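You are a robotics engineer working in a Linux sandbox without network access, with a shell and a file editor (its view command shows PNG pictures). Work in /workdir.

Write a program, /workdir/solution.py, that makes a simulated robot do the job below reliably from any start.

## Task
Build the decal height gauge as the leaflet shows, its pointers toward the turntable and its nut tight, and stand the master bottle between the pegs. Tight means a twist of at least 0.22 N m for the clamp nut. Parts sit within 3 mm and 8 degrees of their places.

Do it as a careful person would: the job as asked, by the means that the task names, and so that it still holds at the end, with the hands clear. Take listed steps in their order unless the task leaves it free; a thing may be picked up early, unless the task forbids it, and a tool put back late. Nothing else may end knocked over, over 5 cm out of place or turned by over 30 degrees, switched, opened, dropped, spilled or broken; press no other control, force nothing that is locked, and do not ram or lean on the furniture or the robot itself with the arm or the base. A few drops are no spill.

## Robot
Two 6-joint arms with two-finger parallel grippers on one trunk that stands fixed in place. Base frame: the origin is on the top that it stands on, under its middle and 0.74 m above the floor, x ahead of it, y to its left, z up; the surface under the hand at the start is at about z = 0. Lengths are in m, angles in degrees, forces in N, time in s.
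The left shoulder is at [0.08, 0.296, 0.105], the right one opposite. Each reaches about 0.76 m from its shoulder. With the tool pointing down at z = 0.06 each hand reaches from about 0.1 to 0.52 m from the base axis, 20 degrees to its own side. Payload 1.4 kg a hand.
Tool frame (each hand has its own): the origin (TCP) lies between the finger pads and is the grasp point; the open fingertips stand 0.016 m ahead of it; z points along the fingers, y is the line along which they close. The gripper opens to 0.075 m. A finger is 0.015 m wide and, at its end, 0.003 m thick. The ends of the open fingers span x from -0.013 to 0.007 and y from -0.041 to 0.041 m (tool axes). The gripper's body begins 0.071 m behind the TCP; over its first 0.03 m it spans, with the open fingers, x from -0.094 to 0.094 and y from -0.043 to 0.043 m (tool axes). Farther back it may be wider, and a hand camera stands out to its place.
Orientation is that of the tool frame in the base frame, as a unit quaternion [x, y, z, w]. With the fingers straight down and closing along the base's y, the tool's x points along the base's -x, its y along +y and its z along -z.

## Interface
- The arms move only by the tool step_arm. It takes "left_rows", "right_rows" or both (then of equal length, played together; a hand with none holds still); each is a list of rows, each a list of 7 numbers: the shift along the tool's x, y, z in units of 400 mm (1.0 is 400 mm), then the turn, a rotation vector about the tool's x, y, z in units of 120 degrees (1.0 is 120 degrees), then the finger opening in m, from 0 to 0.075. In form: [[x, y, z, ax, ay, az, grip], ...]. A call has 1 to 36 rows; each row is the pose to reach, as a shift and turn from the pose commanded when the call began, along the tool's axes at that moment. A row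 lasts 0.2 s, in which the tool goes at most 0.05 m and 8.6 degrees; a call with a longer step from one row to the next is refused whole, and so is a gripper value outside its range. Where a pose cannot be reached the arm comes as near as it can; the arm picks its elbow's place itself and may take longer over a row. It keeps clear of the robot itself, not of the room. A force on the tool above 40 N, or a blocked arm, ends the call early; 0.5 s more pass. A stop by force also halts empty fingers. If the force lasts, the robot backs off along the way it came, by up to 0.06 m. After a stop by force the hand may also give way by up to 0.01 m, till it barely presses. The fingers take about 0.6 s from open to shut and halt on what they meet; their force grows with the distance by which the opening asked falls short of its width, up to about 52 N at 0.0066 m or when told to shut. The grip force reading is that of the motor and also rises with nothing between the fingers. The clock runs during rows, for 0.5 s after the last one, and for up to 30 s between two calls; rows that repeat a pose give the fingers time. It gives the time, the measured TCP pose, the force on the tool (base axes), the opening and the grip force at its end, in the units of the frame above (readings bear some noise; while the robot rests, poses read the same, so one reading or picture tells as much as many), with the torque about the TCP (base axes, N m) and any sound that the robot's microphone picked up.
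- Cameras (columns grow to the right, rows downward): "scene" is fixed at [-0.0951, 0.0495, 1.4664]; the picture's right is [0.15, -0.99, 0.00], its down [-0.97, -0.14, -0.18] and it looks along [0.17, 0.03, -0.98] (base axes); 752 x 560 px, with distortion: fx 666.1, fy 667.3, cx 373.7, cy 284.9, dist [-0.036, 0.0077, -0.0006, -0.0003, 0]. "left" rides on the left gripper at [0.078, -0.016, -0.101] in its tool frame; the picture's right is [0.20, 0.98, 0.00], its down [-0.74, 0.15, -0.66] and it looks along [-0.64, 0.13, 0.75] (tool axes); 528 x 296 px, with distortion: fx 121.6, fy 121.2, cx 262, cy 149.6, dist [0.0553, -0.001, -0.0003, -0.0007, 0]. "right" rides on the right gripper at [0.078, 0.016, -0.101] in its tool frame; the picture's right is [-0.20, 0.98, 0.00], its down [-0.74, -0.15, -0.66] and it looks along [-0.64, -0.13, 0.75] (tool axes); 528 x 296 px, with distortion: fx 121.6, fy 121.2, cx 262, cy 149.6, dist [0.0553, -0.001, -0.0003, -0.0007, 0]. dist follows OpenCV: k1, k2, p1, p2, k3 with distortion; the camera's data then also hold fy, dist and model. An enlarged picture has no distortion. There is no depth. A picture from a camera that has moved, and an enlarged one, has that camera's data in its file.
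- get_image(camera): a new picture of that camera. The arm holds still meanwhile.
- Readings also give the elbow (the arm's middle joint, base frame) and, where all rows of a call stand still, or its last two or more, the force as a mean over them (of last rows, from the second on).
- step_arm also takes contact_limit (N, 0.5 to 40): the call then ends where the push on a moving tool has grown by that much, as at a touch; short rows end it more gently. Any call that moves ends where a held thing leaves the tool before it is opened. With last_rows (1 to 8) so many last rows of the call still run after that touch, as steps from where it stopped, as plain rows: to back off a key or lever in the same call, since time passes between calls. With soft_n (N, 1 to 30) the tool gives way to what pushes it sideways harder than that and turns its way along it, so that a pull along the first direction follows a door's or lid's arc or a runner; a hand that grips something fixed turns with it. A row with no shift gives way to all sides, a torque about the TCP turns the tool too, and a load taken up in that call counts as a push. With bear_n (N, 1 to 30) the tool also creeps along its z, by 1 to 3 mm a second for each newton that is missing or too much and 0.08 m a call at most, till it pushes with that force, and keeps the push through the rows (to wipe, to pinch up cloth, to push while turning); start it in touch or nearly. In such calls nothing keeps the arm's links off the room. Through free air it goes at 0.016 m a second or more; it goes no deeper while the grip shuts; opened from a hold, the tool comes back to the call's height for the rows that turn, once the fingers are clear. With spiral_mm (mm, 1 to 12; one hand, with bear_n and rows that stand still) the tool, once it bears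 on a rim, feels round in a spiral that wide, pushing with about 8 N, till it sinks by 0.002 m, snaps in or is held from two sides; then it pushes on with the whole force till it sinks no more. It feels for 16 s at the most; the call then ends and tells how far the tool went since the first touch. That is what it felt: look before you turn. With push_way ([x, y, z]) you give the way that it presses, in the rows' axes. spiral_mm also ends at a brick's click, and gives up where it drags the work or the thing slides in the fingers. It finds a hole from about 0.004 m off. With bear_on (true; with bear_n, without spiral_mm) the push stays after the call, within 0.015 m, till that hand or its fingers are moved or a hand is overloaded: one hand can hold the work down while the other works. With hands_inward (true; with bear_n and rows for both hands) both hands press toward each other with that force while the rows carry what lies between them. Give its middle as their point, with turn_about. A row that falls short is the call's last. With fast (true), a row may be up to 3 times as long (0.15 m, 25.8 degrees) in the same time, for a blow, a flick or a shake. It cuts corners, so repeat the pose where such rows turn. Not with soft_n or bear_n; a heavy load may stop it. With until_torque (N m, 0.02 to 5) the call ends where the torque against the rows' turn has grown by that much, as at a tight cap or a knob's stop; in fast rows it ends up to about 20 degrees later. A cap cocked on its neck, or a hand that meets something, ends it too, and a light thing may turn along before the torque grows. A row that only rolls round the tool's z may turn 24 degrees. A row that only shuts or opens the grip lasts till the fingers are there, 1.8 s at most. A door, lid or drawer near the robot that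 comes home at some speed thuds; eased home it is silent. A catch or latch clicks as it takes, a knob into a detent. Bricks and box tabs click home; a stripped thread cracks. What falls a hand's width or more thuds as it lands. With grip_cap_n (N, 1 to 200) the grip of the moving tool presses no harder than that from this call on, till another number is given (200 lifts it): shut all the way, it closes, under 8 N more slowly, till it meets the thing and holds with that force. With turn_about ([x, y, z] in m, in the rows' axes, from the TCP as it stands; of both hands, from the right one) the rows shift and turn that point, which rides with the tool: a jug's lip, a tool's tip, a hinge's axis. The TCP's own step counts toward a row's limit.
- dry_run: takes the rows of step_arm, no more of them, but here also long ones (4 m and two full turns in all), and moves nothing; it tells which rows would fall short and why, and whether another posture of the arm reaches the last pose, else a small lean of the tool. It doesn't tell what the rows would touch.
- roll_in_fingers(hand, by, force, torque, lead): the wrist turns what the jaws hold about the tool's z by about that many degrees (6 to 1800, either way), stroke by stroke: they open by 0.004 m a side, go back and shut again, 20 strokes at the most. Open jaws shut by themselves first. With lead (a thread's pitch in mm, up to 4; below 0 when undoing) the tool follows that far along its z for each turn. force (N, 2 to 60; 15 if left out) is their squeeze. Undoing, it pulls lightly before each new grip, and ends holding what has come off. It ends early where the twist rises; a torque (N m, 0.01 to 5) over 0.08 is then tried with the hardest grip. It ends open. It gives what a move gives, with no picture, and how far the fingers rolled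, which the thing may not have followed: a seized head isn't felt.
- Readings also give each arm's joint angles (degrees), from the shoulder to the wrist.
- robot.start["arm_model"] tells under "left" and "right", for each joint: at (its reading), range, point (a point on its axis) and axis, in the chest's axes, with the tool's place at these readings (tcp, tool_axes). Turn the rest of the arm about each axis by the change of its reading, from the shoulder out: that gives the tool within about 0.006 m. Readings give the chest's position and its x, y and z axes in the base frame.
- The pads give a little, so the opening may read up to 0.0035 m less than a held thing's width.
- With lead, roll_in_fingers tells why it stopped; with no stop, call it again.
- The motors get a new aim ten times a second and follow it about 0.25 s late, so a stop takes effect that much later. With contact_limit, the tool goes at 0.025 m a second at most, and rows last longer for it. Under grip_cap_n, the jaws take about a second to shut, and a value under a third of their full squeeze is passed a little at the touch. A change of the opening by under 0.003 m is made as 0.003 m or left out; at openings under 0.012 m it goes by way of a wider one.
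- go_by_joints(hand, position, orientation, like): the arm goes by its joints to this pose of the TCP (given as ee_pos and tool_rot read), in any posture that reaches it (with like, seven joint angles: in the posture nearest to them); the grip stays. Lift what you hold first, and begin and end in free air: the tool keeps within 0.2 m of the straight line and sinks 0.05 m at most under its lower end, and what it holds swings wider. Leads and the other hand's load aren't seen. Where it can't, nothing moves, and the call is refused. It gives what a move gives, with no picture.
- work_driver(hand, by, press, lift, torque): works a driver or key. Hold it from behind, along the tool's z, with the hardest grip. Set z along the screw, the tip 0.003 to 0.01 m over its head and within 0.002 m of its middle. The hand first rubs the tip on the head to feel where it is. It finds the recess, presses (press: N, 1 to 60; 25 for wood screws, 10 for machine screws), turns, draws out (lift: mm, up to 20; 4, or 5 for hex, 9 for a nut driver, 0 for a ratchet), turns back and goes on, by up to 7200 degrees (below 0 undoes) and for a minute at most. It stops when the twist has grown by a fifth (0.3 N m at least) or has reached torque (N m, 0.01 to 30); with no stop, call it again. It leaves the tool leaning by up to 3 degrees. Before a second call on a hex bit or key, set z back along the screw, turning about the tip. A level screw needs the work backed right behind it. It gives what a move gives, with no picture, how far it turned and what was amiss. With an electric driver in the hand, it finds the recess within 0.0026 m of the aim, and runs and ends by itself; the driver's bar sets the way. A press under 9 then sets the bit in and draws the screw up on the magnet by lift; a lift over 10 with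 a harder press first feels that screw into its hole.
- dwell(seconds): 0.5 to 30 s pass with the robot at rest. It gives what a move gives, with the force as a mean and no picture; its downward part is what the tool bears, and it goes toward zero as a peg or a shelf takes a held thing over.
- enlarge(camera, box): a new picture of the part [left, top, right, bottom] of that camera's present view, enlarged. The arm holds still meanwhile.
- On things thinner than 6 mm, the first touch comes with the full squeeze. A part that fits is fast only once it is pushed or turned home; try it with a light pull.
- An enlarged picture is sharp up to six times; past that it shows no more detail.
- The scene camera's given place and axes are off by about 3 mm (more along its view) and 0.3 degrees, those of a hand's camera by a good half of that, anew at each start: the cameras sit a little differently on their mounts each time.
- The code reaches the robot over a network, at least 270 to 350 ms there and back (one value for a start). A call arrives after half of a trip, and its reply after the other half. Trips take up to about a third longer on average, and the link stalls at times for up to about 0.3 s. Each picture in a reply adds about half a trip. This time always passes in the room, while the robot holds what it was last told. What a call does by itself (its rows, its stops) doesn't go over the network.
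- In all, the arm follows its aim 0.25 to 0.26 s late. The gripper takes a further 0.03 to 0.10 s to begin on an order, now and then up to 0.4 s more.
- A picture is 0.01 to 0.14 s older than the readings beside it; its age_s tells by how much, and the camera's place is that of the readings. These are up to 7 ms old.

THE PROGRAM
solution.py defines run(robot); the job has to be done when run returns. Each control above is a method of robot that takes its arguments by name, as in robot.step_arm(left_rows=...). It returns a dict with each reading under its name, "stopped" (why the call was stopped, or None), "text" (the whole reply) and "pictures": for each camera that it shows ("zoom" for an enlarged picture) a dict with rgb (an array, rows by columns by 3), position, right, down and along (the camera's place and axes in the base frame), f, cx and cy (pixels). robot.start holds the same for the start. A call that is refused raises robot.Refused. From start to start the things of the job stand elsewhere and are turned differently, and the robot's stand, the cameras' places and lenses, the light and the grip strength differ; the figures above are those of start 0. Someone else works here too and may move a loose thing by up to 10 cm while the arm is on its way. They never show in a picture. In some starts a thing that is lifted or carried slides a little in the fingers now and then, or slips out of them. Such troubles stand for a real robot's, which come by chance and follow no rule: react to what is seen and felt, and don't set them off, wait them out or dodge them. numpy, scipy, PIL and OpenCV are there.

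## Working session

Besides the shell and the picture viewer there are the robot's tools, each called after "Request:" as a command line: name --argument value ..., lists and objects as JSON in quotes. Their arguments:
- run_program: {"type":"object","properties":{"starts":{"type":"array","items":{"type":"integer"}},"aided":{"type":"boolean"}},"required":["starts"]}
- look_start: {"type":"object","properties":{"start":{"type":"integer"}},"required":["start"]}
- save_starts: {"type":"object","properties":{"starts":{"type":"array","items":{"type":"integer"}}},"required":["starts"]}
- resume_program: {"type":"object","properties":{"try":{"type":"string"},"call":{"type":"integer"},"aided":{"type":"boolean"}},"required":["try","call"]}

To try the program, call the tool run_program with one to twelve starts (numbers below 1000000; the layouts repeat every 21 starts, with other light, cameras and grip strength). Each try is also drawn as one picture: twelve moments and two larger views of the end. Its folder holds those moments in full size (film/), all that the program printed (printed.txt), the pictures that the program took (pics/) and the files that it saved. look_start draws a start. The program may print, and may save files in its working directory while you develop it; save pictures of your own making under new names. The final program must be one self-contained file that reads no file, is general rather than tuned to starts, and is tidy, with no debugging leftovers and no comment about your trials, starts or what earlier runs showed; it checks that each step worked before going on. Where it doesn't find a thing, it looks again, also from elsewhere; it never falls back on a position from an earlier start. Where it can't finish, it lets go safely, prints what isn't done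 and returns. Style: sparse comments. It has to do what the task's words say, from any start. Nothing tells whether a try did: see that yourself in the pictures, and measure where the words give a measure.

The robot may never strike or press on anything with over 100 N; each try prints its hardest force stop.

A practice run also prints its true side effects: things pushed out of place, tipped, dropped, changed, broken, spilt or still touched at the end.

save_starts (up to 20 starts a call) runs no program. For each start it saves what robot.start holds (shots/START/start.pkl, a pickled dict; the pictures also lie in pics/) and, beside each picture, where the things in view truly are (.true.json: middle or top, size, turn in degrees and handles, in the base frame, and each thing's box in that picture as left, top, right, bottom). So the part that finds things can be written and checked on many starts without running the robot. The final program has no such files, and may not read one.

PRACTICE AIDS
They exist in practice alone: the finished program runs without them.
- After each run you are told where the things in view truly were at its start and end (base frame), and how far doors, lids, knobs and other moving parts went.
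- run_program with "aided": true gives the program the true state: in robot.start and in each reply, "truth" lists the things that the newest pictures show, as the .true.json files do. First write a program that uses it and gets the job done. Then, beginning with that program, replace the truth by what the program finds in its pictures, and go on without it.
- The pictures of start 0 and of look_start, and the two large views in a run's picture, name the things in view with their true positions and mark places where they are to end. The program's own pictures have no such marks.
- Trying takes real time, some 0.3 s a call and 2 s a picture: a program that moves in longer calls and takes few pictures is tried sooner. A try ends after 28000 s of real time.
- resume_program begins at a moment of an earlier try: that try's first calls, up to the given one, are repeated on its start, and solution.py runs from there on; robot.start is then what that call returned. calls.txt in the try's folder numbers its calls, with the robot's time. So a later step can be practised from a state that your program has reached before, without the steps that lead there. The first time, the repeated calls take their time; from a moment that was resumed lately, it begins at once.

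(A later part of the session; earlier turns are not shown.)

Request:
run_program --starts '[123,1013,1058,1049,1028,2000,2001,2002,2003,2004,2005,2006]' --aided true

```text
start 123: the program ran to its end; ended at 1949 s after 777 calls; force stops 0; side effects: none; picture: runs/038_start123/film.png
truly, at the start (base frame, m): bronze bush middle [0.034, -0.076, 0.011], turned 30.0 degrees; thrust bearing middle [0.208, 0.092, 0.006], turned 36.0 degrees; centring peg middle [-0.016, 0.2, 0.017], turned -45.0 degrees; centring peg middle [0.016, 0.168, 0.017], turned -45.0 degrees; centring peg middle [0.048, 0.136, 0.017], turned -45.0 degrees; centring peg middle [0.08, 0.104, 0.017], turned -45.0 degrees; square column middle [0.429, -0.116, 0.103], turned 111.0 degrees; yellow spacer middle [0.225, -0.338, 0.008], turned -159.0 degrees; yellow pointer middle [0.349, -0.304, 0.006], turned -116.0 degrees; green spacer middle [0.55, -0.246, 0.014], turned -19.0 degrees; green pointer middle [0.506, -0.345, 0.006], turned 158.0 degrees; orange spacer middle [0.363, -0.481, 0.023], turned -118.0 degrees; orange pointer middle [0.315, -0.229, 0.006], turned -142.0 degrees; purple spacer middle [0.182, -0.312, 0.01], turned -65.0 degrees; purple pointer middle [0.408, -0.334, 0.006], turned 43.0 degrees; thick washer middle [0.135, -0.433, 0.005], turned 85.0 degrees
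truly, at the end (base frame, m): turntable cross middle [0.159, -0.095, 0.03], turned -134.0 degrees; centring peg middle [0.116, -0.096, 0.039], turned 151.0 degrees; centring peg middle [0.16, -0.137, 0.039], turned -60.0 degrees; centring peg middle [0.202, -0.094, 0.039], turned 31.0 degrees; centring peg middle [0.158, -0.053, 0.039], turned -45.0 degrees; square column middle [0.235, -0.172, 0.116], turned 137.0 degrees; yellow pointer middle [0.217, -0.155, 0.059], turned -43.0 degrees; green spacer middle [0.235, -0.172, 0.079], turned 29.0 degrees; green pointer middle [0.218, -0.155, 0.099], turned -43.0 degrees; orange spacer middle [0.235, -0.172, 0.128], turned -41.0 degrees; orange pointer middle [0.218, -0.155, 0.156], turned -44.0 degrees; purple spacer middle [0.235, -0.172, 0.172], turned 39.0 degrees; purple pointer middle [0.219, -0.154, 0.188], turned -47.0 degrees; thick washer middle [0.236, -0.172, 0.198], turned -84.0 degrees; master bottle middle [0.159, -0.095, 0.141], turned 42.0 degrees; clamp nut middle [0.235, -0.172, 0.213], turned -51.0 degrees
the hand met something over the peg 1
nut tightened; the motors read 0.62 N m
DONE

start 1013: the program ran to its end; ended at 1989 s after 786 calls; force stops 0; side effects: none; picture: runs/038_start1013/film.png
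truly, at the start (base frame, m): bronze bush middle [0.316, -0.159, 0.011], turned 151.0 degrees; thrust bearing middle [0.0, -0.138, 0.006], turned -12.0 degrees; turntable cross middle [0.126, -0.13, 0.007], turned -123.0 degrees; centring peg middle [-0.003, 0.08, 0.017], turned 0.0 degrees; centring peg middle [0.042, 0.08, 0.017], turned 0.0 degrees; centring peg middle [0.087, 0.08, 0.017], turned 0.0 degrees; centring peg middle [0.177, -0.007, 0.014], turned 147.0 degrees; square column middle [0.542, -0.159, 0.103], turned -89.0 degrees; yellow spacer middle [0.422, 0.125, 0.008], turned 145.0 degrees; yellow pointer middle [0.608, 0.036, 0.006], turned -91.0 degrees; green spacer middle [0.381, -0.211, 0.014], turned 9.0 degrees; green pointer middle [0.72, 0.128, 0.006], turned -95.0 degrees; orange spacer middle [0.65, 0.196, 0.023], turned 58.0 degrees; orange pointer middle [0.525, -0.078, 0.006], turned -82.0 degrees; purple spacer middle [0.592, -0.207, 0.01], turned 126.0 degrees; purple pointer middle [0.694, -0.079, 0.006], turned -69.0 degrees
truly, at the end (base frame, m): thrust bearing middle [0.33, -0.004, 0.018], turned 18.0 degrees; turntable cross middle [0.329, -0.005, 0.03], turned 1.0 degrees; centring peg middle [0.299, -0.035, 0.039], turned -75.0 degrees; centring peg middle [0.359, 0.026, 0.039], turned 14.0 degrees; centring peg middle [0.36, -0.034, 0.039], turned -45.0 degrees; centring peg middle [0.298, 0.025, 0.039], turned 163.0 degrees; square column middle [0.438, -0.005, 0.116], turned -88.0 degrees; yellow spacer middle [0.437, -0.005, 0.045], turned 145.0 degrees; yellow pointer middle [0.413, -0.006, 0.059], turned 3.0 degrees; green spacer middle [0.439, -0.005, 0.079], turned 38.0 degrees; green pointer middle [0.414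, -0.006, 0.099], turned 3.0 degrees; orange spacer middle [0.437, -0.005, 0.128], turned 30.0 degrees; orange pointer middle [0.413, -0.005, 0.156], turned 1.0 degrees; purple spacer middle [0.438, -0.005, 0.172], turned 139.0 degrees; purple pointer middle [0.413, -0.004, 0.188], turned -2.0 degrees; thick washer middle [0.438, -0.004, 0.198], turned 177.0 degrees
no free way for the left arm
nut tightened; the motors read 0.60 N m
DONE

start 1058: the program ran to its end; ended at 880 s after 606 calls; force stops 0; side effects: none; picture: runs/038_start1058/film.png
truly, at the start (base frame, m): bronze bush middle [0.332, 0.432, 0.011], turned 38.0 degrees; thrust bearing middle [0.114, 0.502, 0.006], turned 56.0 degrees; turntable cross middle [0.179, 0.673, 0.007], turned 72.0 degrees; centring peg middle [0.28, 0.603, 0.017], turned -90.0 degrees; centring peg middle [0.28, 0.558, 0.017], turned -90.0 degrees; centring peg middle [0.28, 0.513, 0.017], turned -90.0 degrees; centring peg middle [0.28, 0.468, 0.017], turned -90.0 degrees; square column middle [-0.096, 0.178, 0.01], turned -86.0 degrees; yellow spacer middle [0.318, 0.162, 0.008], turned 125.0 degrees; yellow pointer middle [0.181, -0.013, 0.006], turned -172.0 degrees; green spacer middle [0.345, 0.231, 0.014], turned 128.0 degrees; green pointer middle [0.347, -0.151, 0.006], turned -152.0 degrees; orange spacer middle [0.378, 0.048, 0.023], turned 113.0 degrees; orange pointer middle [0.132, 0.063, 0.006], turned 167.0 degrees; purple spacer middle [0.216, 0.053, 0.01], turned -178.0 degrees; purple pointer middle [0.167, -0.088, 0.006], turned 166.0 degrees
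truly, at the end (base frame, m): bronze bush middle [0.195, 0.27, 0.023], turned 41.0 degrees; turntable cross middle [0.194, 0.27, 0.03], turned -180.0 degrees; centring peg middle [0.28, 0.603, 0.017], turned -90.0 degrees; centring peg middle [0.165, 0.301, 0.039], turned -105.0 degrees; centring peg middle [0.28, 0.513, 0.017], turned -90.0 degrees; centring peg middle [0.28, 0.468, 0.017], turned -90.0 degrees; square column middle [-0.096, 0.178, 0.01], turned -86.0 degrees; yellow spacer middle [0.318, 0.162, 0.008], turned 125.0 degrees; yellow pointer middle [0.181, -0.013, 0.006], turned -172.0 degrees; green spacer middle [0.345, 0.231, 0.014], turned 128.0 degrees; green pointer middle [0.347, -0.151, 0.006], turned -152.0 degrees; orange spacer middle [0.378, 0.048, 0.023], turned 113.0 degrees; orange pointer middle [0.132, 0.063, 0.006], turned 167.0 degrees; purple spacer middle [0.216, 0.053, 0.01], turned -178.0 degrees; purple pointer middle [0.167, -0.088, 0.006], turned 166.0 degrees; thick washer middle [0.373, -0.032, 0.005], turned -151.0 degrees
the peg 1 is not at its seat
Defeat('the peg 1 is nowhere to be seen')

start 1049: the program ran to its end; ended at 2184 s after 1053 calls; force stops 0; side effects: none; picture: runs/038_start1049/film.png
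truly, at the start (base frame, m): bronze bush middle [0.246, 0.267, 0.011], turned -3.0 degrees; thrust bearing middle [0.685, 0.197, 0.006], turned 98.0 degrees; turntable cross middle [0.548, 0.446, 0.007], turned -57.0 degrees; centring peg middle [0.701, 0.478, 0.014], turned -11.0 degrees; centring peg middle [0.663, 0.338, 0.017], turned -135.0 degrees; centring peg middle [0.631, 0.306, 0.017], turned -135.0 degrees; centring peg middle [0.531, 0.213, 0.007], turned 114.0 degrees; square column middle [0.504, 0.206, 0.103], turned -138.0 degrees; yellow spacer middle [0.243, -0.206, 0.008], turned -94.0 degrees; yellow pointer middle [0.145, 0.034, 0.006], turned 142.0 degrees; green spacer middle [-0.016, -0.084, 0.014], turned -48.0 degrees; green pointer middle [0.165, -0.169, 0.006], turned 115.0 degrees; orange spacer middle [0.176, 0.118, 0.023], turned 41.0 degrees; orange pointer middle [0.243, 0.035, 0.006], turned 112.0 degrees; purple spacer middle [0.011, 0.149, 0.01], turned 45.0 degrees; purple pointer middle [0.197, -0.102, 0.006], turned 117.0 degrees
truly, at the end (base frame, m): thrust bearing middle [0.4, 0.195, 0.018], turned 87.0 degrees; turntable cross middle [0.399, 0.194, 0.03], turned -135.0 degrees; centring peg middle [0.356, 0.193, 0.039], turned -150.0 degrees; centring peg middle [0.4, 0.236, 0.039], turned -149.0 degrees; square column middle [0.323, 0.118, 0.116], turned -132.0 degrees; yellow spacer middle [0.324, 0.117, 0.045], turned -73.0 degrees; yellow pointer middle [0.34, 0.136, 0.059], turned -132.0 degrees; green spacer middle [0.324, 0.118, 0.079], turned -75.0 degrees; green pointer middle [0.34, 0.137, 0.099], turned -132.0 degrees; orange spacer middle [0.323, 0.118, 0.128], turned 29.0 degrees; orange pointer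 middle [0.34, 0.136, 0.156], turned -133.0 degrees; purple spacer middle [0.323, 0.118, 0.172], turned 179.0 degrees; purple pointer middle [0.341, 0.135, 0.188], turned -137.0 degrees; thick washer middle [0.324, 0.118, 0.198], turned 102.0 degrees; master bottle middle [0.401, 0.193, 0.141], turned -118.0 degrees; clamp nut middle [0.323, 0.118, 0.213], turned 112.0 degrees
the left arm was stopped on its way
no hand can take the bearing to its seat
the column did not come up
nut tightened; the motors read 0.61 N m
DONE

start 1028: the program ran to its end; ended at 1831 s after 785 calls; force stops 0; side effects: none; picture: runs/038_start1028/film.png
truly, at the start (base frame, m): bronze bush middle [0.246, 0.267, 0.011], turned -3.0 degrees; thrust bearing middle [0.685, 0.197, 0.006], turned 98.0 degrees; turntable cross middle [0.548, 0.446, 0.007], turned -57.0 degrees; centring peg middle [0.701, 0.478, 0.014], turned -11.0 degrees; centring peg middle [0.663, 0.338, 0.017], turned -135.0 degrees; centring peg middle [0.631, 0.306, 0.017], turned -135.0 degrees; centring peg middle [0.531, 0.213, 0.007], turned 114.0 degrees; square column middle [0.504, 0.206, 0.103], turned -138.0 degrees; yellow spacer middle [0.243, -0.206, 0.008], turned -94.0 degrees; yellow pointer middle [0.145, 0.034, 0.006], turned 142.0 degrees; green spacer middle [-0.016, -0.084, 0.014], turned -48.0 degrees; green pointer middle [0.165, -0.169, 0.006], turned 115.0 degrees; orange spacer middle [0.176, 0.118, 0.023], turned 41.0 degrees; orange pointer middle [0.243, 0.035, 0.006], turned 112.0 degrees; purple spacer middle [0.011, 0.149, 0.01], turned 45.0 degrees; purple pointer middle [0.197, -0.102, 0.006], turned 117.0 degrees
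truly, at the end (base frame, m): thrust bearing middle [0.4, 0.195, 0.018], turned 114.0 degrees; turntable cross middle [0.4, 0.195, 0.03], turned -135.0 degrees; centring peg middle [0.401, 0.237, 0.039], turned -148.0 degrees; centring peg middle [0.4, 0.152, 0.039], turned -166.0 degrees; square column middle [0.323, 0.118, 0.116], turned -133.0 degrees; yellow pointer middle [0.339, 0.136, 0.059], turned -132.0 degrees; green spacer middle [0.323, 0.118, 0.079], turned -75.0 degrees; green pointer middle [0.34, 0.136, 0.099], turned -132.0 degrees; orange spacer middle [0.324, 0.119, 0.128], turned 28.0 degrees; orange pointer middle [0.34, 0.136, 0.156], turned -134.0 degrees; purple pointer middle [0.341, 0.135, 0.188], turned -137.0 degrees; thick washer middle [0.323, 0.118, 0.198], turned 102.0 degrees; master bottle middle [0.402, 0.194, 0.141], turned -125.0 degrees; clamp nut middle [0.323, 0.118, 0.213], turned 109.0 degrees
the hand met something beside the peg 2
the hand met something beside the peg 2
nut tightened; the motors read 0.58 N m
DONE

start 2000: the program ran to its end; ended at 2104 s after 821 calls; force stops 0; side effects: none; picture: runs/038_start2000/film.png
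truly, at the start (base frame, m): bronze bush middle [0.316, -0.159, 0.011], turned 151.0 degrees; thrust bearing middle [0.0, -0.138, 0.006], turned -12.0 degrees; turntable cross middle [0.126, -0.13, 0.007], turned -123.0 degrees; centring peg middle [-0.003, 0.08, 0.017], turned 0.0 degrees; centring peg middle [0.042, 0.08, 0.017], turned 0.0 degrees; centring peg middle [0.087, 0.08, 0.017], turned 0.0 degrees; centring peg middle [0.177, -0.007, 0.014], turned 147.0 degrees; square column middle [0.542, -0.159, 0.103], turned -89.0 degrees; yellow spacer middle [0.422, 0.125, 0.008], turned 145.0 degrees; yellow pointer middle [0.608, 0.036, 0.006], turned -91.0 degrees; green spacer middle [0.381, -0.211, 0.014], turned 9.0 degrees; green pointer middle [0.72, 0.128, 0.006], turned -95.0 degrees; orange spacer middle [0.65, 0.196, 0.023], turned 58.0 degrees; orange pointer middle [0.525, -0.078, 0.006], turned -82.0 degrees; purple spacer middle [0.592, -0.207, 0.01], turned 126.0 degrees; purple pointer middle [0.694, -0.079, 0.006], turned -69.0 degrees
truly, at the end (base frame, m): turntable cross middle [0.33, -0.004, 0.03], turned 0.0 degrees; centring peg middle [0.361, 0.026, 0.039], turned -61.0 degrees; centring peg middle [0.3, -0.034, 0.039], turned 16.0 degrees; centring peg middle [0.361, -0.035, 0.039], turned -45.0 degrees; centring peg middle [0.3, 0.026, 0.039], turned 162.0 degrees; square column middle [0.438, -0.005, 0.116], turned -88.0 degrees; yellow spacer middle [0.437, -0.006, 0.045], turned 167.0 degrees; yellow pointer middle [0.413, -0.006, 0.059], turned 2.0 degrees; green spacer middle [0.437, -0.005, 0.079], turned 26.0 degrees; green pointer middle [0.414, -0.006, 0.099], turned 1.0 degrees; orange spacer middle [0.437, -0.005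, 0.128], turned 44.0 degrees; orange pointer middle [0.413, -0.004, 0.156], turned -1.0 degrees; purple spacer middle [0.438, -0.005, 0.172], turned 138.0 degrees; purple pointer middle [0.413, -0.004, 0.188], turned -2.0 degrees; thick washer middle [0.438, -0.005, 0.198], turned -166.0 degrees; master bottle middle [0.332, -0.006, 0.141], turned 89.0 degrees
no free way for the left arm
nut tightened; the motors read 0.61 N m
DONE

start 2001: the program ran to its end; ended at 1644 s after 703 calls; force stops 0; side effects: none; picture: runs/038_start2001/film.png
truly, at the start (base frame, m): thrust bearing middle [0.762, 0.505, 0.006], turned -115.0 degrees; turntable cross middle [0.745, 0.197, 0.007], turned 76.0 degrees; centring peg middle [0.695, 0.369, 0.017], turned -135.0 degrees; centring peg middle [0.663, 0.338, 0.017], turned -135.0 degrees; centring peg middle [0.631, 0.306, 0.017], turned -135.0 degrees; centring peg middle [0.561, 0.263, 0.014], turned 71.0 degrees; square column middle [0.267, -0.161, 0.103], turned 140.0 degrees; yellow spacer middle [0.445, 0.01, 0.008], turned 118.0 degrees; yellow pointer middle [0.176, 0.013, 0.006], turned 136.0 degrees; green spacer middle [0.271, -0.028, 0.014], turned 43.0 degrees; green pointer middle [0.093, -0.102, 0.006], turned 108.0 degrees; orange spacer middle [0.02, -0.142, 0.023], turned -88.0 degrees; orange pointer middle [0.196, 0.113, 0.006], turned 112.0 degrees; purple spacer middle [0.063, 0.127, 0.01], turned 81.0 degrees; purple pointer middle [0.152, -0.047, 0.006], turned -63.0 degrees; thick washer middle [0.247, -0.24, 0.005], turned 52.0 degrees
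truly, at the end (base frame, m): turntable cross middle [0.4, 0.195, 0.03], turned 43.0 degrees; centring peg middle [0.357, 0.196, 0.039], turned -151.0 degrees; centring peg middle [0.402, 0.238, 0.039], turned -150.0 degrees; centring peg middle [0.443, 0.193, 0.039], turned -151.0 degrees; centring peg middle [0.399, 0.152, 0.039], turned 55.0 degrees; square column middle [0.323, 0.118, 0.116], turned 137.0 degrees; yellow spacer middle [0.324, 0.118, 0.045], turned 113.0 degrees; yellow pointer middle [0.34, 0.135, 0.059], turned -134.0 degrees; green spacer middle [0.323, 0.118, 0.079], turned 75.0 degrees; green pointer middle [0.34, 0.136, 0.099], turned -134.0 degrees; orange spacer middle [0.323, 0.119, 0.128], turned 8.0 degrees; orange pointer middle [0.34, 0.136, 0.156], turned -134.0 degrees; purple pointer middle [0.341, 0.135, 0.188], turned -137.0 degrees; thick washer middle [0.323, 0.118, 0.198], turned 92.0 degrees; master bottle middle [0.401, 0.194, 0.141], turned 86.0 degrees; clamp nut middle [0.323, 0.118, 0.213], turned -144.0 degrees
nut tightened; the motors read 0.57 N m
DONE

start 2002: the program ran to its end; ended at 1555 s after 658 calls; force stops 0; side effects: none; picture: runs/038_start2002/film.png
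truly, at the start (base frame, m): bronze bush middle [0.1, 0.157, 0.011], turned 96.0 degrees; thrust bearing middle [0.13, 0.009, 0.006], turned 124.0 degrees; turntable cross middle [0.265, 0.054, 0.007], turned -167.0 degrees; centring peg middle [0.384, 0.238, 0.014], turned 14.0 degrees; centring peg middle [0.38, 0.158, 0.017], turned -90.0 degrees; centring peg middle [0.38, 0.113, 0.017], turned -90.0 degrees; centring peg middle [0.38, 0.068, 0.017], turned -90.0 degrees; square column middle [0.435, -0.212, 0.103], turned 124.0 degrees; yellow spacer middle [0.128, -0.145, 0.008], turned -106.0 degrees; yellow pointer middle [0.27, -0.408, 0.006], turned 166.0 degrees; green spacer middle [0.351, -0.514, 0.014], turned 23.0 degrees; green pointer middle [0.261, -0.549, 0.006], turned 162.0 degrees; orange spacer middle [0.464, -0.485, 0.023], turned -12.0 degrees; orange pointer middle [0.33, -0.319, 0.006], turned 172.0 degrees; purple spacer middle [0.422, -0.103, 0.01], turned -130.0 degrees; purple pointer middle [0.241, -0.478, 0.006], turned 169.0 degrees
truly, at the end (base frame, m): turntable cross middle [0.295, -0.131, 0.03], turned 89.0 degrees; centring peg middle [0.326, -0.101, 0.039], turned 28.0 degrees; centring peg middle [0.326, -0.162, 0.039], turned -119.0 degrees; centring peg middle [0.266, -0.1, 0.039], turned -106.0 degrees; centring peg middle [0.265, -0.16, 0.039], turned -139.0 degrees; square column middle [0.295, -0.238, 0.116], turned 93.0 degrees; yellow pointer middle [0.294, -0.213, 0.059], turned -88.0 degrees; green pointer middle [0.294, -0.214, 0.099], turned -87.0 degrees; orange spacer middle [0.295, -0.238, 0.128], turned 34.0 degrees; orange pointer middle [0.295, -0.213, 0.156], turned -89.0 degrees; purple spacer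 middle [0.295, -0.238, 0.172], turned -176.0 degrees; purple pointer middle [0.296, -0.214, 0.188], turned -91.0 degrees; thick washer middle [0.295, -0.238, 0.198], turned 119.0 degrees; master bottle middle [0.297, -0.13, 0.141], turned 17.0 degrees; clamp nut middle [0.295, -0.238, 0.213], turned -138.0 degrees; gauge leaflet middle [0.618, -0.309, 0.133], turned -94.0 degrees
nut tightened; the motors read 0.61 N m
DONE

start 2003: the simulator could not run this start; take another

start 2004: the program ran to its end; ended at 1636 s after 715 calls; force stops 0; side effects: none; picture: runs/038_start2004/film.png
truly, at the start (base frame, m): bronze bush middle [0.196, 0.597, 0.011], turned 132.0 degrees; thrust bearing middle [0.592, 0.352, 0.006], turned 83.0 degrees; turntable cross middle [0.099, 0.588, 0.007], turned -172.0 degrees; centring peg middle [0.291, 0.612, 0.014], turned -37.0 degrees; centring peg middle [0.38, 0.558, 0.017], turned -90.0 degrees; centring peg middle [0.38, 0.513, 0.017], turned -90.0 degrees; centring peg middle [0.38, 0.468, 0.017], turned -90.0 degrees; square column middle [0.38, 0.124, 0.103], turned -106.0 degrees; yellow spacer middle [0.2, -0.113, 0.008], turned 29.0 degrees; yellow pointer middle [0.345, -0.008, 0.006], turned 169.0 degrees; green spacer middle [0.139, 0.2, 0.014], turned -125.0 degrees; green pointer middle [0.45, -0.093, 0.006], turned 179.0 degrees; orange spacer middle [0.208, 0.024, 0.023], turned -108.0 degrees; orange pointer middle [0.293, 0.058, 0.006], turned 164.0 degrees; purple spacer middle [0.318, -0.166, 0.01], turned -139.0 degrees; purple pointer middle [0.287, -0.081, 0.006], turned -168.0 degrees
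truly, at the end (base frame, m): bronze bush middle [0.295, 0.27, 0.023], turned 59.0 degrees; turntable cross middle [0.295, 0.27, 0.03], turned 89.0 degrees; centring peg middle [0.325, 0.299, 0.039], turned -98.0 degrees; centring peg middle [0.265, 0.301, 0.039], turned -137.0 degrees; centring peg middle [0.325, 0.239, 0.039], turned -136.0 degrees; centring peg middle [0.264, 0.24, 0.039], turned -135.0 degrees; square column middle [0.295, 0.162, 0.116], turned -88.0 degrees; yellow pointer middle [0.294, 0.187, 0.059], turned -88.0 degrees; green pointer middle [0.294, 0.186, 0.099], turned -88.0 degrees; orange spacer middle [0.295, 0.161, 0.128], turned -74.0 degrees; orange pointer middle [0.295, 0.186, 0.156], turned -89.0 degrees; purple spacer middle [0.294, 0.162, 0.172], turned -108.0 degrees; purple pointer middle [0.296, 0.187, 0.188], turned -92.0 degrees; thick washer middle [0.295, 0.162, 0.198], turned 34.0 degrees; master bottle middle [0.294, 0.269, 0.141], turned -86.0 degrees; clamp nut middle [0.295, 0.162, 0.213], turned -95.0 degrees
the hand met something beside the washer
the hand met something beside the washer
nut tightened; the motors read 0.54 N m
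DONE

start 2005: the program ran to its end; ended at 1582 s after 654 calls; force stops 0; side effects: none; picture: runs/038_start2005/film.png
truly, at the start (base frame, m): bronze bush middle [0.702, 0.286, 0.011], turned -4.0 degrees; thrust bearing middle [0.718, 0.213, 0.006], turned 130.0 degrees; turntable cross middle [0.604, 0.48, 0.007], turned -156.0 degrees; centring peg middle [0.768, 0.401, 0.014], turned 169.0 degrees; centring peg middle [0.663, 0.338, 0.017], turned -135.0 degrees; centring peg middle [0.631, 0.306, 0.017], turned -135.0 degrees; centring peg middle [0.599, 0.274, 0.017], turned -135.0 degrees; square column middle [0.48, 0.423, 0.01], turned 35.0 degrees; yellow pointer middle [0.164, 0.019, 0.006], turned 133.0 degrees; green spacer middle [0.476, 0.033, 0.014], turned 32.0 degrees; green pointer middle [0.182, -0.175, 0.006], turned 152.0 degrees; orange spacer middle [0.083, -0.063, 0.023], turned 31.0 degrees; orange pointer middle [0.249, 0.013, 0.006], turned 146.0 degrees; purple spacer middle [0.041, -0.092, 0.01], turned 34.0 degrees; purple pointer middle [0.137, -0.035, 0.006], turned 121.0 degrees; thick washer middle [0.422, -0.047, 0.005], turned -172.0 degrees
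truly, at the end (base frame, m): bronze bush middle [0.399, 0.194, 0.023], turned -19.0 degrees; thrust bearing middle [0.4, 0.194, 0.018], turned 130.0 degrees; turntable cross middle [0.399, 0.193, 0.03], turned 134.0 degrees; centring peg middle [0.4, 0.236, 0.039], turned 111.0 degrees; centring peg middle [0.356, 0.195, 0.039], turned -152.0 degrees; centring peg middle [0.399, 0.15, 0.039], turned -152.0 degrees; centring peg middle [0.442, 0.193, 0.039], turned -150.0 degrees; square column middle [0.323, 0.118, 0.116], turned 48.0 degrees; yellow pointer middle [0.34, 0.136, 0.059], turned -133.0 degrees; green spacer middle [0.324, 0.118, 0.079], turned 34.0 degrees; green pointer middle [0.34, 0.136, 0.099], turned -133.0 degrees; orange spacer middle [0.323, 0.117, 0.128], turned 168.0 degrees; orange pointer middle [0.34, 0.136, 0.156], turned -134.0 degrees; purple pointer middle [0.341, 0.135, 0.188], turned -137.0 degrees; thick washer middle [0.324, 0.118, 0.198], turned -160.0 degrees; master bottle middle [0.4, 0.194, 0.141], turned -154.0 degrees
nut tightened; the motors read 0.54 N m
DONE

start 2006: the program ran to its end; ended at 1777 s after 751 calls; force stops 0; side effects: none; picture: runs/038_start2006/film.png
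truly, at the start (base frame, m): bronze bush middle [0.043, -0.06, 0.011], turned 3.0 degrees; thrust bearing middle [0.297, 0.197, 0.006], turned 4.0 degrees; turntable cross middle [0.152, -0.125, 0.007], turned -175.0 degrees; centring peg middle [0.38, 0.203, 0.017], turned -90.0 degrees; centring peg middle [0.38, 0.158, 0.017], turned -90.0 degrees; centring peg middle [0.38, 0.113, 0.017], turned -90.0 degrees; centring peg middle [0.38, 0.068, 0.017], turned -90.0 degrees; square column middle [0.12, -0.375, 0.103], turned 174.0 degrees; yellow spacer middle [0.12, -0.567, 0.008], turned -24.0 degrees; yellow pointer middle [0.249, -0.413, 0.006], turned -164.0 degrees; green spacer middle [0.227, -0.65, 0.014], turned -105.0 degrees; green pointer middle [0.244, -0.566, 0.006], turned -168.0 degrees; orange spacer middle [0.311, -0.298, 0.023], turned -162.0 degrees; orange pointer middle [0.325, -0.345, 0.006], turned -180.0 degrees; purple spacer middle [0.437, -0.592, 0.01], turned -3.0 degrees; purple pointer middle [0.35, -0.497, 0.006], turned -167.0 degrees
truly, at the end (base frame, m): thrust bearing middle [0.295, -0.13, 0.018], turned -26.0 degrees; turntable cross middle [0.295, -0.13, 0.03], turned 89.0 degrees; centring peg middle [0.326, -0.101, 0.039], turned -136.0 degrees; centring peg middle [0.325, -0.161, 0.039], turned -120.0 degrees; centring peg middle [0.265, -0.1, 0.039], turned -121.0 degrees; centring peg middle [0.264, -0.16, 0.039], turned -106.0 degrees; square column middle [0.295, -0.238, 0.116], turned -178.0 degrees; yellow spacer middle [0.295, -0.238, 0.045], turned 82.0 degrees; yellow pointer middle [0.295, -0.213, 0.059], turned -90.0 degrees; green spacer middle [0.295, -0.238, 0.079], turned -30.0 degrees; green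 pointer middle [0.295, -0.213, 0.099], turned -90.0 degrees; orange spacer middle [0.295, -0.238, 0.128], turned -161.0 degrees; orange pointer middle [0.295, -0.213, 0.156], turned -89.0 degrees; purple spacer middle [0.295, -0.238, 0.172], turned 43.0 degrees; purple pointer middle [0.296, -0.214, 0.188], turned -92.0 degrees; thick washer middle [0.296, -0.238, 0.198], turned 175.0 degrees
the bush does not go home
the fingers did not close on the yellow pointer
nut tightened; the motors read 0.55 N m
DONE
```

```bash
cd /workdir; cp -r src /tmp/src_038; grep -n "== peg 1" runs/038_start1058/log.txt; awk '/== peg 1/{f=1} f{print; if(++n>75) exit}' runs/038_start1058/log.txt | cut -c1-230
```

```text
125: 166  351.5 == peg 1
 166  351.5 == peg 1
 167  351.5     see scene z2.5 plate 0.83/0.1; bottle 0.41/1.0  0.0s
 168  351.5     see scene z2.4   0.0s
 169  351.5     see scene z2.4 plate 0.85/0.3; bottle 0.37/1.0  0.1s
 169  351.5   planned in 0.3s
 169  351.5  pick peg 1 left grip 0 tilt 0 slant 0 cost 1.3 short 0 
 170  362.0   travel left [50.3 23.6 -1.2 64.3  0.6  5.5] 0.1s
 171  362.0     see left z2.0 peg 1 0.86/0.9 e=[-4.3 -0.4 -0. ]t0 fing [0.85, 0.74] 0.2s
 172  362.0     see left z5.8 peg 1 0.85/0.9 e=[-4.3 -0.3 -0. ]t0 fing [0.87, 0.83] 0.0s
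 173  368.1    glide err [-0.2 -0.9 -0.8] 0.4 pay 0.0 droop [ 0.1  0.2  0.1 -0.  -0.2  0. ] F [0.0, 0.0, -1.1]
 174  368.1     see left z6.0 peg 1 0.83/0.9 e=[-4.4 -0.3  0. ]t0 fing [0.86, 0.78] 0.1s
 175  372.2    glide err [0.5 0.8 1.3] 0.2 pay 0.0 droop [ 0.1  0.2  0.1 -0.  -0.2  0. ] F [0.6, 0.2, 1.0]
 176  376.3    glide err [ 0.2 -0.2  0.9] 0.2 pay 0.0 droop [ 0.   0.2  0.1  0.  -0.1  0. ] F [-0.8, -1.0, -0.6]
 177  377.9   held gap 12.5 off [ 0.3 -0.   1. ] [-0.  0.  0.]
 178  382.8    glide err [-0.2 -0.3  1.1] 0.2 pay 0.2 droop [ 0.   0.2  0.1  0.1 -0.1  0. ] F [0.7, -1.0, -0.5]
 179  388.7   travel left [ 11.2 -31.5  45.5  73.7  -0.4 -18.9] 0.2s
 180  388.7     see left z1.8 plate 0.81/0.3; cross 0.74/0.8 e=[-3.9 -0.9 -0.1]y-0.2t0; peg 1 0.53/0.4 e=[-3.4 -0.4  0.5]t1  0.3s
 181  394.1    glide err [-0.   0.6 -0.2] 0.1 pay 0.2 droop [ 0.1  0.1  0.1  0.  -0.1  0.1] F [0.7, 1.0, 0.9]
 182  394.1     see left z6.0 plate 0.82/0.0; cross 0.54/0.3 e=[-3.9 -0.8 -0.1]y-0.0t0; peg 1 0.73/0.1 e=[-3.3 -1.  -0.1]t1  0.1s
 183  398.2   sink to 5.0: from [-0.2  0.5 14.8] [ 0.1 -0.  -0.1] got [0.3 0.6 5.6] [ 0.5  0.2 -0.2] True F [1.3, 0.0, -0.5]
 184  401.7   sink to -1.0: from [0.3 0.6 5.6] [ 0.5  0.2 -0.2] got [ 0.2  0.5 -0.1] [ 0.  -0.  -0.1] True F [-0.9, -0.6, 1.4]
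 185  401.7     see left z2.8 plate 0.90/0.1; cross 0.66/0.7 e=[-2.9 -0.7 -0.1]y0.5t0  0.3s
 187  404.1     see left z5.2 plate 0.85/0.0 fing [0.53] 0.0s
 189  406.9     see left z5.9 plate 0.83/0.0; peg 1 0.93/0.2 e=[-4.7 -1.6 -0.1]t0 fing [0.66] 0.1s
 190  406.9     see left z3.3 plate 0.91/0.1  0.0s
 190  406.9 **  the peg 1 is not at its seat
 191  406.9     see scene z3.6 plate 0.80/0.6  0.0s
 192  406.9     see left z1.5 plate 0.77/0.5  0.2s
 193  406.9     see scene z2.4   0.0s
 194  406.9     see scene z2.4 plate 0.89/0.4; bottle 0.36/0.8  0.1s
 195  417.9   travel left [-5.7 -2.9 -3.8 71.6 27.3 61.2] 0.1s
 196  422.2   travel right [ -1.1  15.4 -26.2  61.6  26.8 -22.1] 0.0s
 205  422.2     see scene z2.6 plate 0.78/0.6  0.1s
 214  422.2     see left z2.7 plate 0.79/0.6  0.7s
 223  422.2     see right z2.7   0.2s
 224  446.0   travel left [-56.3  25.2 -17.2  68.7 -33.6  41.9] 0.0s
 225  452.4   travel right [-49.  -15.4  29.8  83.    0.8  73.2] 0.0s
 234  452.4     see scene z2.6 plate 0.76/0.4  0.1s
 243  452.4     see left z2.7 nut 0.40/1.0  0.3s
 252  452.4     see right z2.7   0.0s
 254  481.7   travel left [102.7 -28.1  26.7  76.2  29.2  94.6] 0.2s
 255  485.0   travel right [-83.5 -11.4  10.6  80.8 -25.5  73.7] 0.0s
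 264  485.0     see scene z2.6 plate 0.90/0.4  0.1s
 273  485.0     see left z2.7 plate 0.82/0.3  0.3s
 282  485.0     see right z2.7   0.0s
 283  510.1   travel left [ 56.9 -11.4   1.5  72.4 -31.6 -76.7] 0.0s
 284  517.5   travel right [58.9 -5.9 25.4 67.9  9.6 26.9] 0.0s
 293  517.5     see scene z2.6 plate 0.83/0.7  0.1s
 302  517.5     see left z2.7 plate 0.73/0.8  0.5s
 311  517.5     see right z2.7 plate 0.59/0.5  0.5s
 312  544.4   travel left [-25.8  -3.4  17.9  47.8 -20.  -21.3] 0.1s
 313  550.1   travel right [ 81.    1.1  -5.2  77.6   8.9 -79.6] 0.0s
 322  550.1     see scene z2.6 plate 0.71/0.5  0.1s
 331  550.1     see left z2.7 plate 0.73/0.1  0.5s
 340  550.1     see right z2.7 plate 0.79/0.9  0.4s
 341  575.7   travel left [-48.9  -8.8   1.4  74.1   0.2  95.9] 0.0s
 342  583.6   travel right [ 33.3  -7.4  -5.1  69.6 -10.3 -33.3] 0.1s
 351  583.6     see scene z2.6 plate 0.78/0.4  0.1s
 360  583.6     see left z2.7 plate 0.73/0.8  0.6s
 369  583.6     see right z2.7 plate 0.80/0.9  0.6s
 370  610.9   travel left [ -5.4 -22.5  -9.8  73.3 -27.3 -63.3] 0.0s
 371  614.2   travel right [ 39.5  -8.9  26.8  42.7  31.  -49.5] 0.0s
 380  614.2     see scene z2.6 plate 0.79/0.6  0.1s
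 389  614.2     see left z2.7 plate 0.82/0.9  0.6s
 398  614.2     see right z2.7 plate 0.74/0.9  0.7s
 399  639.1   travel left [-10.6   8.9 -11.   51.3  17.9  29.1] 0.0s
 400  644.6   travel right [  6.9   1.  -13.4  71.8   2.   41. ] 0.0s
 409  644.6     see scene z2.6 plate 0.77/0.6  0.1s
 418  644.6     see left z2.7   0.2s
 427  644.6     see right z2.7   0.2s
 428  669.8   travel left [-88.   21.8 -26.2  68.6 -10.9  48. ] 0.1s
 429  674.8   travel right [-83.    7.    1.9  78.2   1.1  60.7] 0.0s
 438  674.8     see scene z2.6 plate 0.88/0.5  0.1s
 447  674.8     see left z2.7   0.1s
 456  674.8     see right z2.7   0.0s
 457  699.1   travel left [-47.8 -19.6  16.7  68.1  11.1 -48.3] 0.0s
```

```bash
cd /workdir; cat src/e_sight.py
```

```text
from d_model import *
# ---
STACK = [f'{colour} {part}' for colour in SPACERS for part in ('spacer', 'pointer')]
PEGS = [f'peg {k + 1}' for k in range(4)]
ORDER = ['bush', 'bearing', 'cross', *PEGS, 'column', *STACK, 'washer', 'nut', 'bottle']
FIXTURES = ['plate', 'leaflet', 'rack', 'holder']
STORES = {'rack': KINDS['peg'], 'holder': KINDS['column']}
SEEN = 0.42
BENCH = np.array([(-0.6, -0.44), (0.61, 0.37)])  # Its top, seen from the plate that is screwed to it.


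Sighting = namedtuple('Sighting', 'score pose fit')


class Sight:
    """Finds things in pictures and keeps track of them."""

    def __init__(self, robot, make_arm):
        self.robot, self.belief, self.dice = robot, Belief(), np.random.default_rng(0)
        self.arms = [make_arm(self.belief, hand, robot) for hand in SIDE]
        self.scene = Camera(self.belief, 'scene', None, robot.start['pictures']['scene'], np.eye(4),
                            spread((3, 3, 6), 0.3))
        self.things = {name: Thing(self.belief, name, name.rstrip(' 1234')) for name in FIXTURES + ORDER}
        self.plate = self.things['plate']

    def known(self):
        return [thing for thing in self.things.values() if thing.known]

    def screens(self, view, but=None, posed=None):
        shapes = [(thing.kind.shape, thing.pose) for thing in self.known() if thing is not but and not thing.misses]
        balls = [POST]
        for arm in self.arms:
            own = arm.camera is view.camera
            shapes += [pair for pair in arm.finger_poses() if pair[0] is not but or not own] + [(PALM, arm.pose)] * own
            balls.append(np.c_[arm.balls(arm.frames), arm.radii][(arm.ball_links < 5) | (not own)])
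        balls, eye = np.concatenate(balls), inv(view.camera.pose)
        return Screens([(shape, eye @ T) for shape, T in shapes], apply(eye, balls[:, :3]), balls[:, 3])

    def photo(self, camera, box):
        picture = self.robot.enlarge(camera=camera.name, box=[float(edge) for edge in box])['pictures']['zoom']
        return View(camera, picture['rgb'], picture['f'], (picture['cx'], picture['cy']))

    def panorama(self, camera):
        tile = camera.size / 2.6
        corners = [(camera.size - tile) * [i, j] / 2 for j in range(3) for i in range(3)]
        return stitch([self.photo(camera, [*corner, *corner + tile]) for corner in corners])

    def expect(self, view, shape, T, S):
        """How the corrections move a shape in the view, and the covariance of what a fit of it will find."""
        eye, S_eye = view.camera.locate()
        A, T = screw(inv(T)) @ (S - S_eye), inv(eye) @ T
        ray = apply(T, shape.middle)
        pixel = norm(ray) / view.f
        flaw = (0.25 * pixel + 0.18 * MM) / shape.radius
        noise = np.diag(np.square(spread(0.08 + 0.15 * pixel / MM, 0.05 + 1.3 * flaw / DEG)))
        noise[:3, :3] += np.outer(*[ray @ T[:3, :3] * (flaw + 0.0005)] * 2)
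        about = screw(pose(p=shape.middle))
        return A, A @ self.belief.P @ A.T + about @ noise @ about.T

    @staticmethod
    def measure(view, shape, T, C, screens):
        T = inv(view.camera.pose) @ T
        sway = 3 * math.sqrt(np.trace(C[:3, :3])) + 3 * shape.radius * math.sqrt(np.trace(C[3:, 3:]))
        return fit(view.part(apply(T, shape.middle), 1.3 * shape.radius + sway), shape, T, C, screens)

    def track(self, view, thing, nudged=False):
        """Corrects the belief by what the view shows of a thing. True if seen, False if it should be and is not."""
        shape, (T, S) = thing.kind.shape, thing.locate()
        X = apply(inv(view.camera.pose) @ T, shape.skin)
        if not view.shows(X).any() or shape.radius * view.f / norm(X.mean(0)) < 9:
            return None
        screens, (A, C) = self.screens(view, thing), self.expect(view, shape, T, S)
        found = self.measure(view, shape, T, C, screens)
        if nudged and found:
            wide = C + (A[:, thing.part] * np.square(thing.play)) @ A[:, thing.part].T
            other = self.measure(view, shape, T, wide, screens)
            if other and other.score > max(found.score - 0.01, SEEN) and evidence(other, wide) > evidence(other, C) + 2:
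                thing.loosen(thing.play)
                found, C = other, wide
        view.cache[thing.name] = found
        if found is None or (found.share < 0.25 and found.count < 50):
            return None
        if found.score < SEEN:
            return False if found.share > 0.7 and found.score < 0.3 else None
        if thing.name == 'leaflet':
            C = C + np.diag(np.square(spread(3, 1)))
        self.belief.update(A, C, found)
        thing.misses = 0
        return True

    def track_fingers(self, view, arm):
        for shape, T in arm.finger_poses():
            A, C = self.expect(view, shape, T, arm.fingers.locate()[1])
            C += np.diag(np.square(spread((0.3, 0.5, 0.3), 0.4)))
            found = self.measure(view, shape, T, C, self.screens(view, shape))
            view.cache[shape] = found
            if found and found.score > 0.3:
                self.belief.update(A, C, found)

    def register(self, view, arm):
        """Corrects an arm whose camera is degrees off, too far for single things to be tracked."""
        view, (eye, S) = view.shrunk(view.f / 240), view.camera.locate()
        things = [thing for thing in self.known() if not thing.misses and thing is not arm.load]
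        poses = inv(eye) @ np.array([thing.pose for thing in things])
        patches = Patches(view, [(Outline(view, thing.kind.shape, T, self.screens(view, thing)), T)
                                 for thing, T in zip(things, poses)])
        if len(patches.X) < 3:
            return
        A = screw(inv(eye)) @ (self.plate.locate()[1] - S)
        C = A @ self.belief.P @ A.T
        wide = C + (A[:, arm.zeros] * np.square(arm.ZEROS)) @ A[:, arm.zeros].T
        (motion, score), (other, wide_score) = patches.best(C, self.dice), patches.best(wide, self.dice)
        gains = np.bincount(patches.owners, patches.scores(other) - patches.scores(motion), len(things))
        gains = np.minimum(gains, [99 if thing.name in ('plate', 'rack', 'holder') else 2.5 for thing in things])
        if min(wide_score - score, gains.sum()) > 6:
            self.belief.loosen(arm.zeros, arm.ZEROS)
            motion, C = other, wide
        if np.trace(C[3:, 3:]) > DEG ** 2:
            self.belief.update(A, C, Fit(motion, patches.information, patches.information @ motion, 1, 1, 1))

    def track_all(self, view, focus=()):
        """Tracks all that the view shows; tells for each thing in focus whether it was seen."""
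        if view.camera.parent and view.f < 2.9 * view.camera.focal[0] and self.plate.known:
            self.register(view, view.camera.parent)
        for thing in sorted(self.known(), key=lambda thing: (thing is not self.plate, -thing.kind.shape.radius)):
            seen = None if thing in focus or thing.misses else self.track(view, thing)
            ray = thing.middle - view.camera.pose[:3, 3]
            if seen is False and thing.witness is not None:
                thing.refuted.append(thing.middle)
                thing.known = False
            elif seen is False and thing.name in ORDER and thing.parent is None:
                thing.misses = int(view.camera is self.scene or norm(ray) < 0.2)
            elif seen and thing.witness is not None and norm(np.cross(thing.middle - thing.witness, ray)) > 0.1 * norm(ray):
                thing.witness = None
        return [self.track(view, thing, True) for thing in focus]

    def on_bench(self, points, border=0.0):
        if not self.plate.known:
            return np.ones(points.shape[:-1], bool)
        xy = apply(inv(self.plate.pose), points)[..., :2]
        return ((xy > BENCH[0] + border) & (xy < BENCH[1] - border)).all(-1)

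    def learn_bench(self, view):
        """Takes the commonest colour of the top ahead of the robot as the camera's colour of the bench."""
        points = ground((0.28, 0), (0.26, 0.5), 0.015, 0).reshape(-1, 3)
        X = apply(inv(view.camera.pose), points[self.on_bench(points, 0.03)])
        X = X[view.shows(X)]
        X = X[~self.screens(view).hide(X)] if len(X) else X
        if len(X) > 150:
            logs = view.logs_at(X[None])[0]
            tints = logs[:, ::2] - logs[:, 1:2]
            alike = norm(tints[::8, None] - tints) < 0.03
            greenish = (tints[::8] < 0.02).all(1) & (logs[::8, 1] > np.percentile(logs[:, 1], 90) - 0.7)
            view.camera.bench = np.median(logs[alike[(alike.sum(1) * greenish).argmax()]], 0)

    def floor_under(self, thing, rest, point):
        """The height at which a thing rests that stands or lies there; the rack has holes for the pegs."""
        for name, height in (('rack', 3 * MM if thing.name in PEGS and rest[2, 2] > 0.9 else 14 * MM), ('plate', 12 * MM)):
            under = self.things[name]
            if under.known and clearance(point * [1, 1, 0] + [0, 0, MM], under.pose, under.kind.solids) < 0:
                return height
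        return 0.0

    def crowded(self, thing, T):
        """Whether the thing would stand within another one."""
        shape = thing.kind.shape
        points = apply(T, shape.middle + 0.8 * (shape.skin - shape.middle))
        return any((clearance(points, other.pose, other.kind.solids) < -MM).mean() > 0.12 for other in self.known()
                   if other is not thing and not other.misses and STORES.get(other.name) is not thing.kind)

    def seeds(self, view, thing, height, screens, near, reach):
        """Places at that height where a patch of the thing's colour shows."""
        size = thing.kind.spot_size
        points = ground(near, (reach + size,) * 2, size / 5, height)
        X = apply(inv(view.camera.pose), points)
        image = likeness(view.logs_at(X) - view.camera.bench, thing.kind.colour) * view.shows(X)
        image = cv2.GaussianBlur(image, (0, 0), 2.8)
        beside = [cv2.warpAffine(image, np.c_[np.eye(2), 11 * turns(2, k * math.pi / 4)[:2, 0]], image.shape[::-1],
                                 borderMode=cv2.BORDER_REPLICATE) for k in range(8)]
        patches = image - np.sort(beside, 0)[-3]
        peaks = (patches > 0.1) & (patches >= cv2.dilate(patches, np.ones((9, 9))))
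        points, X, patches = points[peaks], X[peaks], patches[peaks]
        free = self.on_bench(points, -0.01 - 0.2 * height) & (size * view.f > 7 * norm(X))
        free[free] = ~screens.hide(X[free])
        for other in self.known():
            if other is not thing and other.name in ORDER and not other.misses:
                free &= clearance(points, other.pose, other.kind.solids) > 0
        return points[free][np.argsort(-patches[free])]

    def guesses(self, view, thing, rest, screens, near, reach):
        kind, eye = thing.kind, view.camera.pose
        middle = apply(rest, kind.spot if rest[2, 2] > 0.9 else kind.shape.middle)
        folds = kind.folds if abs(rest[2, 2]) > 0.9 else 1
        corners = apply(rest, kind.shape.a) - middle
        span = norm(corners[:, :2]).max()
        for point in self.seeds(view, thing, middle[2], screens, near, reach)[:12 if folds == 1 else 32]:
            X, slack = apply(inv(eye), point), max(0.6 * kind.spot_size, min(0.6 * span, 0.05))
            part = view.part(X, 1.1 * norm(corners).max() + slack, 400)
            scale = part.f / norm(X)
            count = math.ceil(min(span * scale * 1.2, 90) / folds) if folds else 1
            tries = []
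            for yaw in np.arange(count) / count * 2 * math.pi / max(folds, 1):
                stand = spin(yaw) @ shift(*-middle) @ rest
                score, moved_by = slide_fit(part, kind, inv(eye) @ shift(*point) @ stand, int(slack * scale + 4))
                tries.append((score, yaw, tuple(moved_by), stand))
            for score, yaw, moved_by, stand in sorted(tries, reverse=True)[:3]:
                ray = eye[:3, :3] @ part.rays(part.pixels(X) + moved_by)
                height = middle[2] + self.floor_under(thing, rest, point)
                yield score, shift(*eye[:3, 3] + ray * (height - eye[2, 3]) / ray[2]) @ stand

    def judge(self, view, thing, T, screens, stuck=False):
        """How well a thing at about that pose explains the view, that pose, and its fit."""
        shape, (eye, S) = thing.kind.shape, view.camera.locate()
        middle, skew = apply(T, shape.middle), math.sqrt(np.trace(S[3:] @ self.belief.P @ S[3:].T) / 3)
        C = np.diag(np.square(spread((1, 1, 2), 5) if stuck else spread((3, 3, 0.1), (skew / DEG, skew / DEG, 5))))
        C[:3, :3] += np.outer(*[skew * (middle - eye[:3, 3])] * 2)
        about = screw(inv(T) @ shift(*middle))
        part = view.part(apply(inv(eye), middle), 1.3 * shape.radius + 0.012, 500)
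        found = fit(part, shape, inv(eye) @ T, about @ C @ about.T, screens)
        if found is None or found.share < 0.4 or sum(norm(middle - place) < 0.015 for place in thing.refuted) > 1:
            return Sighting(0.0, T, found)
        fitted = T @ twist(found.motion)
        skin = facing(shape, inv(eye) @ fitted)
        skin = skin[view.shows(skin) & ~screens.hide(skin)]
        if len(skin) < 8 or (self.crowded(thing, fitted) and not stuck) or not self.on_bench(middle, -0.01):
            return Sighting(0.0, T, found)
        colour = likeness(view.logs_at(skin[None]) - view.camera.bench, thing.kind.colour).mean()
        return Sighting(found.score * min(1.0, 0.4 + colour) * min(1.0, 0.45 + 0.65 * found.share) * (colour > 0.25), T, found)

    def search(self, view, thing, rests, near=(0.2, 0), reach=0.85):
        screens = self.screens(view, thing)
        guesses = [guess for rest in rests for guess in self.guesses(view, thing, rest, screens, near, reach)]
        judged = [self.judge(view, thing, T, screens) for score, T in sorted(guesses, key=lambda pair: -pair[0])[:12]]
        return max(judged, key=lambda sighting: sighting.score, default=Sighting(0.0, None, None))

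    def settle(self, thing, T, mm):
        """Takes a thing as resting loose at that pose, to within so many millimetres."""
        tilt = 0.15 if abs(T[2, 2]) > 0.99 else 1.0
        yaw = mm / 2 if thing.kind.folds or abs(T[2, 2]) < 0.9 else 0
        thing.attach(None, T, spread((mm, mm, 0.3 + tilt / 2), (tilt, tilt, yaw)), apply(T, thing.kind.shape.middle))
        thing.known, thing.placed, thing.misses, thing.witness = True, False, 0, None
        thing.play = spread((4, 4, 1), (0, 0, 6 * bool(yaw)))

    def find(self, view, thing, lying, near=(0.2, 0), reach=0.85):
        """Searches a view for a thing and takes it in; tells how clearly it shows."""
        best = self.search(view, thing, thing.kind.rests[:1], near, reach)
        if lying and best.score < 0.6 and thing.kind.rests[1:]:
            other = self.search(view, thing, thing.kind.rests[1:], near, reach)
            best = other if other.score > max(best.score + 0.08, lying) else best
        if thing is self.plate and best.score:
            other = self.judge(view, thing, best.pose @ spin(math.pi), self.screens(view, thing))
            worse, best = sorted([best, other], key=lambda sighting: sighting.score)
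            if best.score < worse.score + 0.06:
                return 0.0
        if best.score < 0.48:
            return 0.0
        self.settle(thing, best.pose, 30)
        self.belief.update(*self.expect(view, thing.kind.shape, *thing.locate()), best.fit)
        for other in self.known() if thing.name in FIXTURES else ():
            if other.name in ORDER and other.parent is None and clearance(other.middle, thing.pose, thing.kind.solids) < 0.01:
                other.known = False
        return best.score


def ground(near, reach, cell, height):
    return np.stack(np.meshgrid(*[c + np.arange(-r, r, cell) for c, r in zip(near, reach)], [height]), -1)[:, :, 0]
```

```bash
cd /workdir/runs/038_start1058/ov; python -c "
import cv2,numpy as np
ims=[cv2.resize(cv2.imread(f'{n:04d}.jpg'),(560,315)) for n in (182,185,187,189,190,192)]
cv2.imwrite('/tmp/a.png',np.vstack([np.hstack(ims[:3]),np.hstack(ims[3:])]))"
```

```text
(no output)
```

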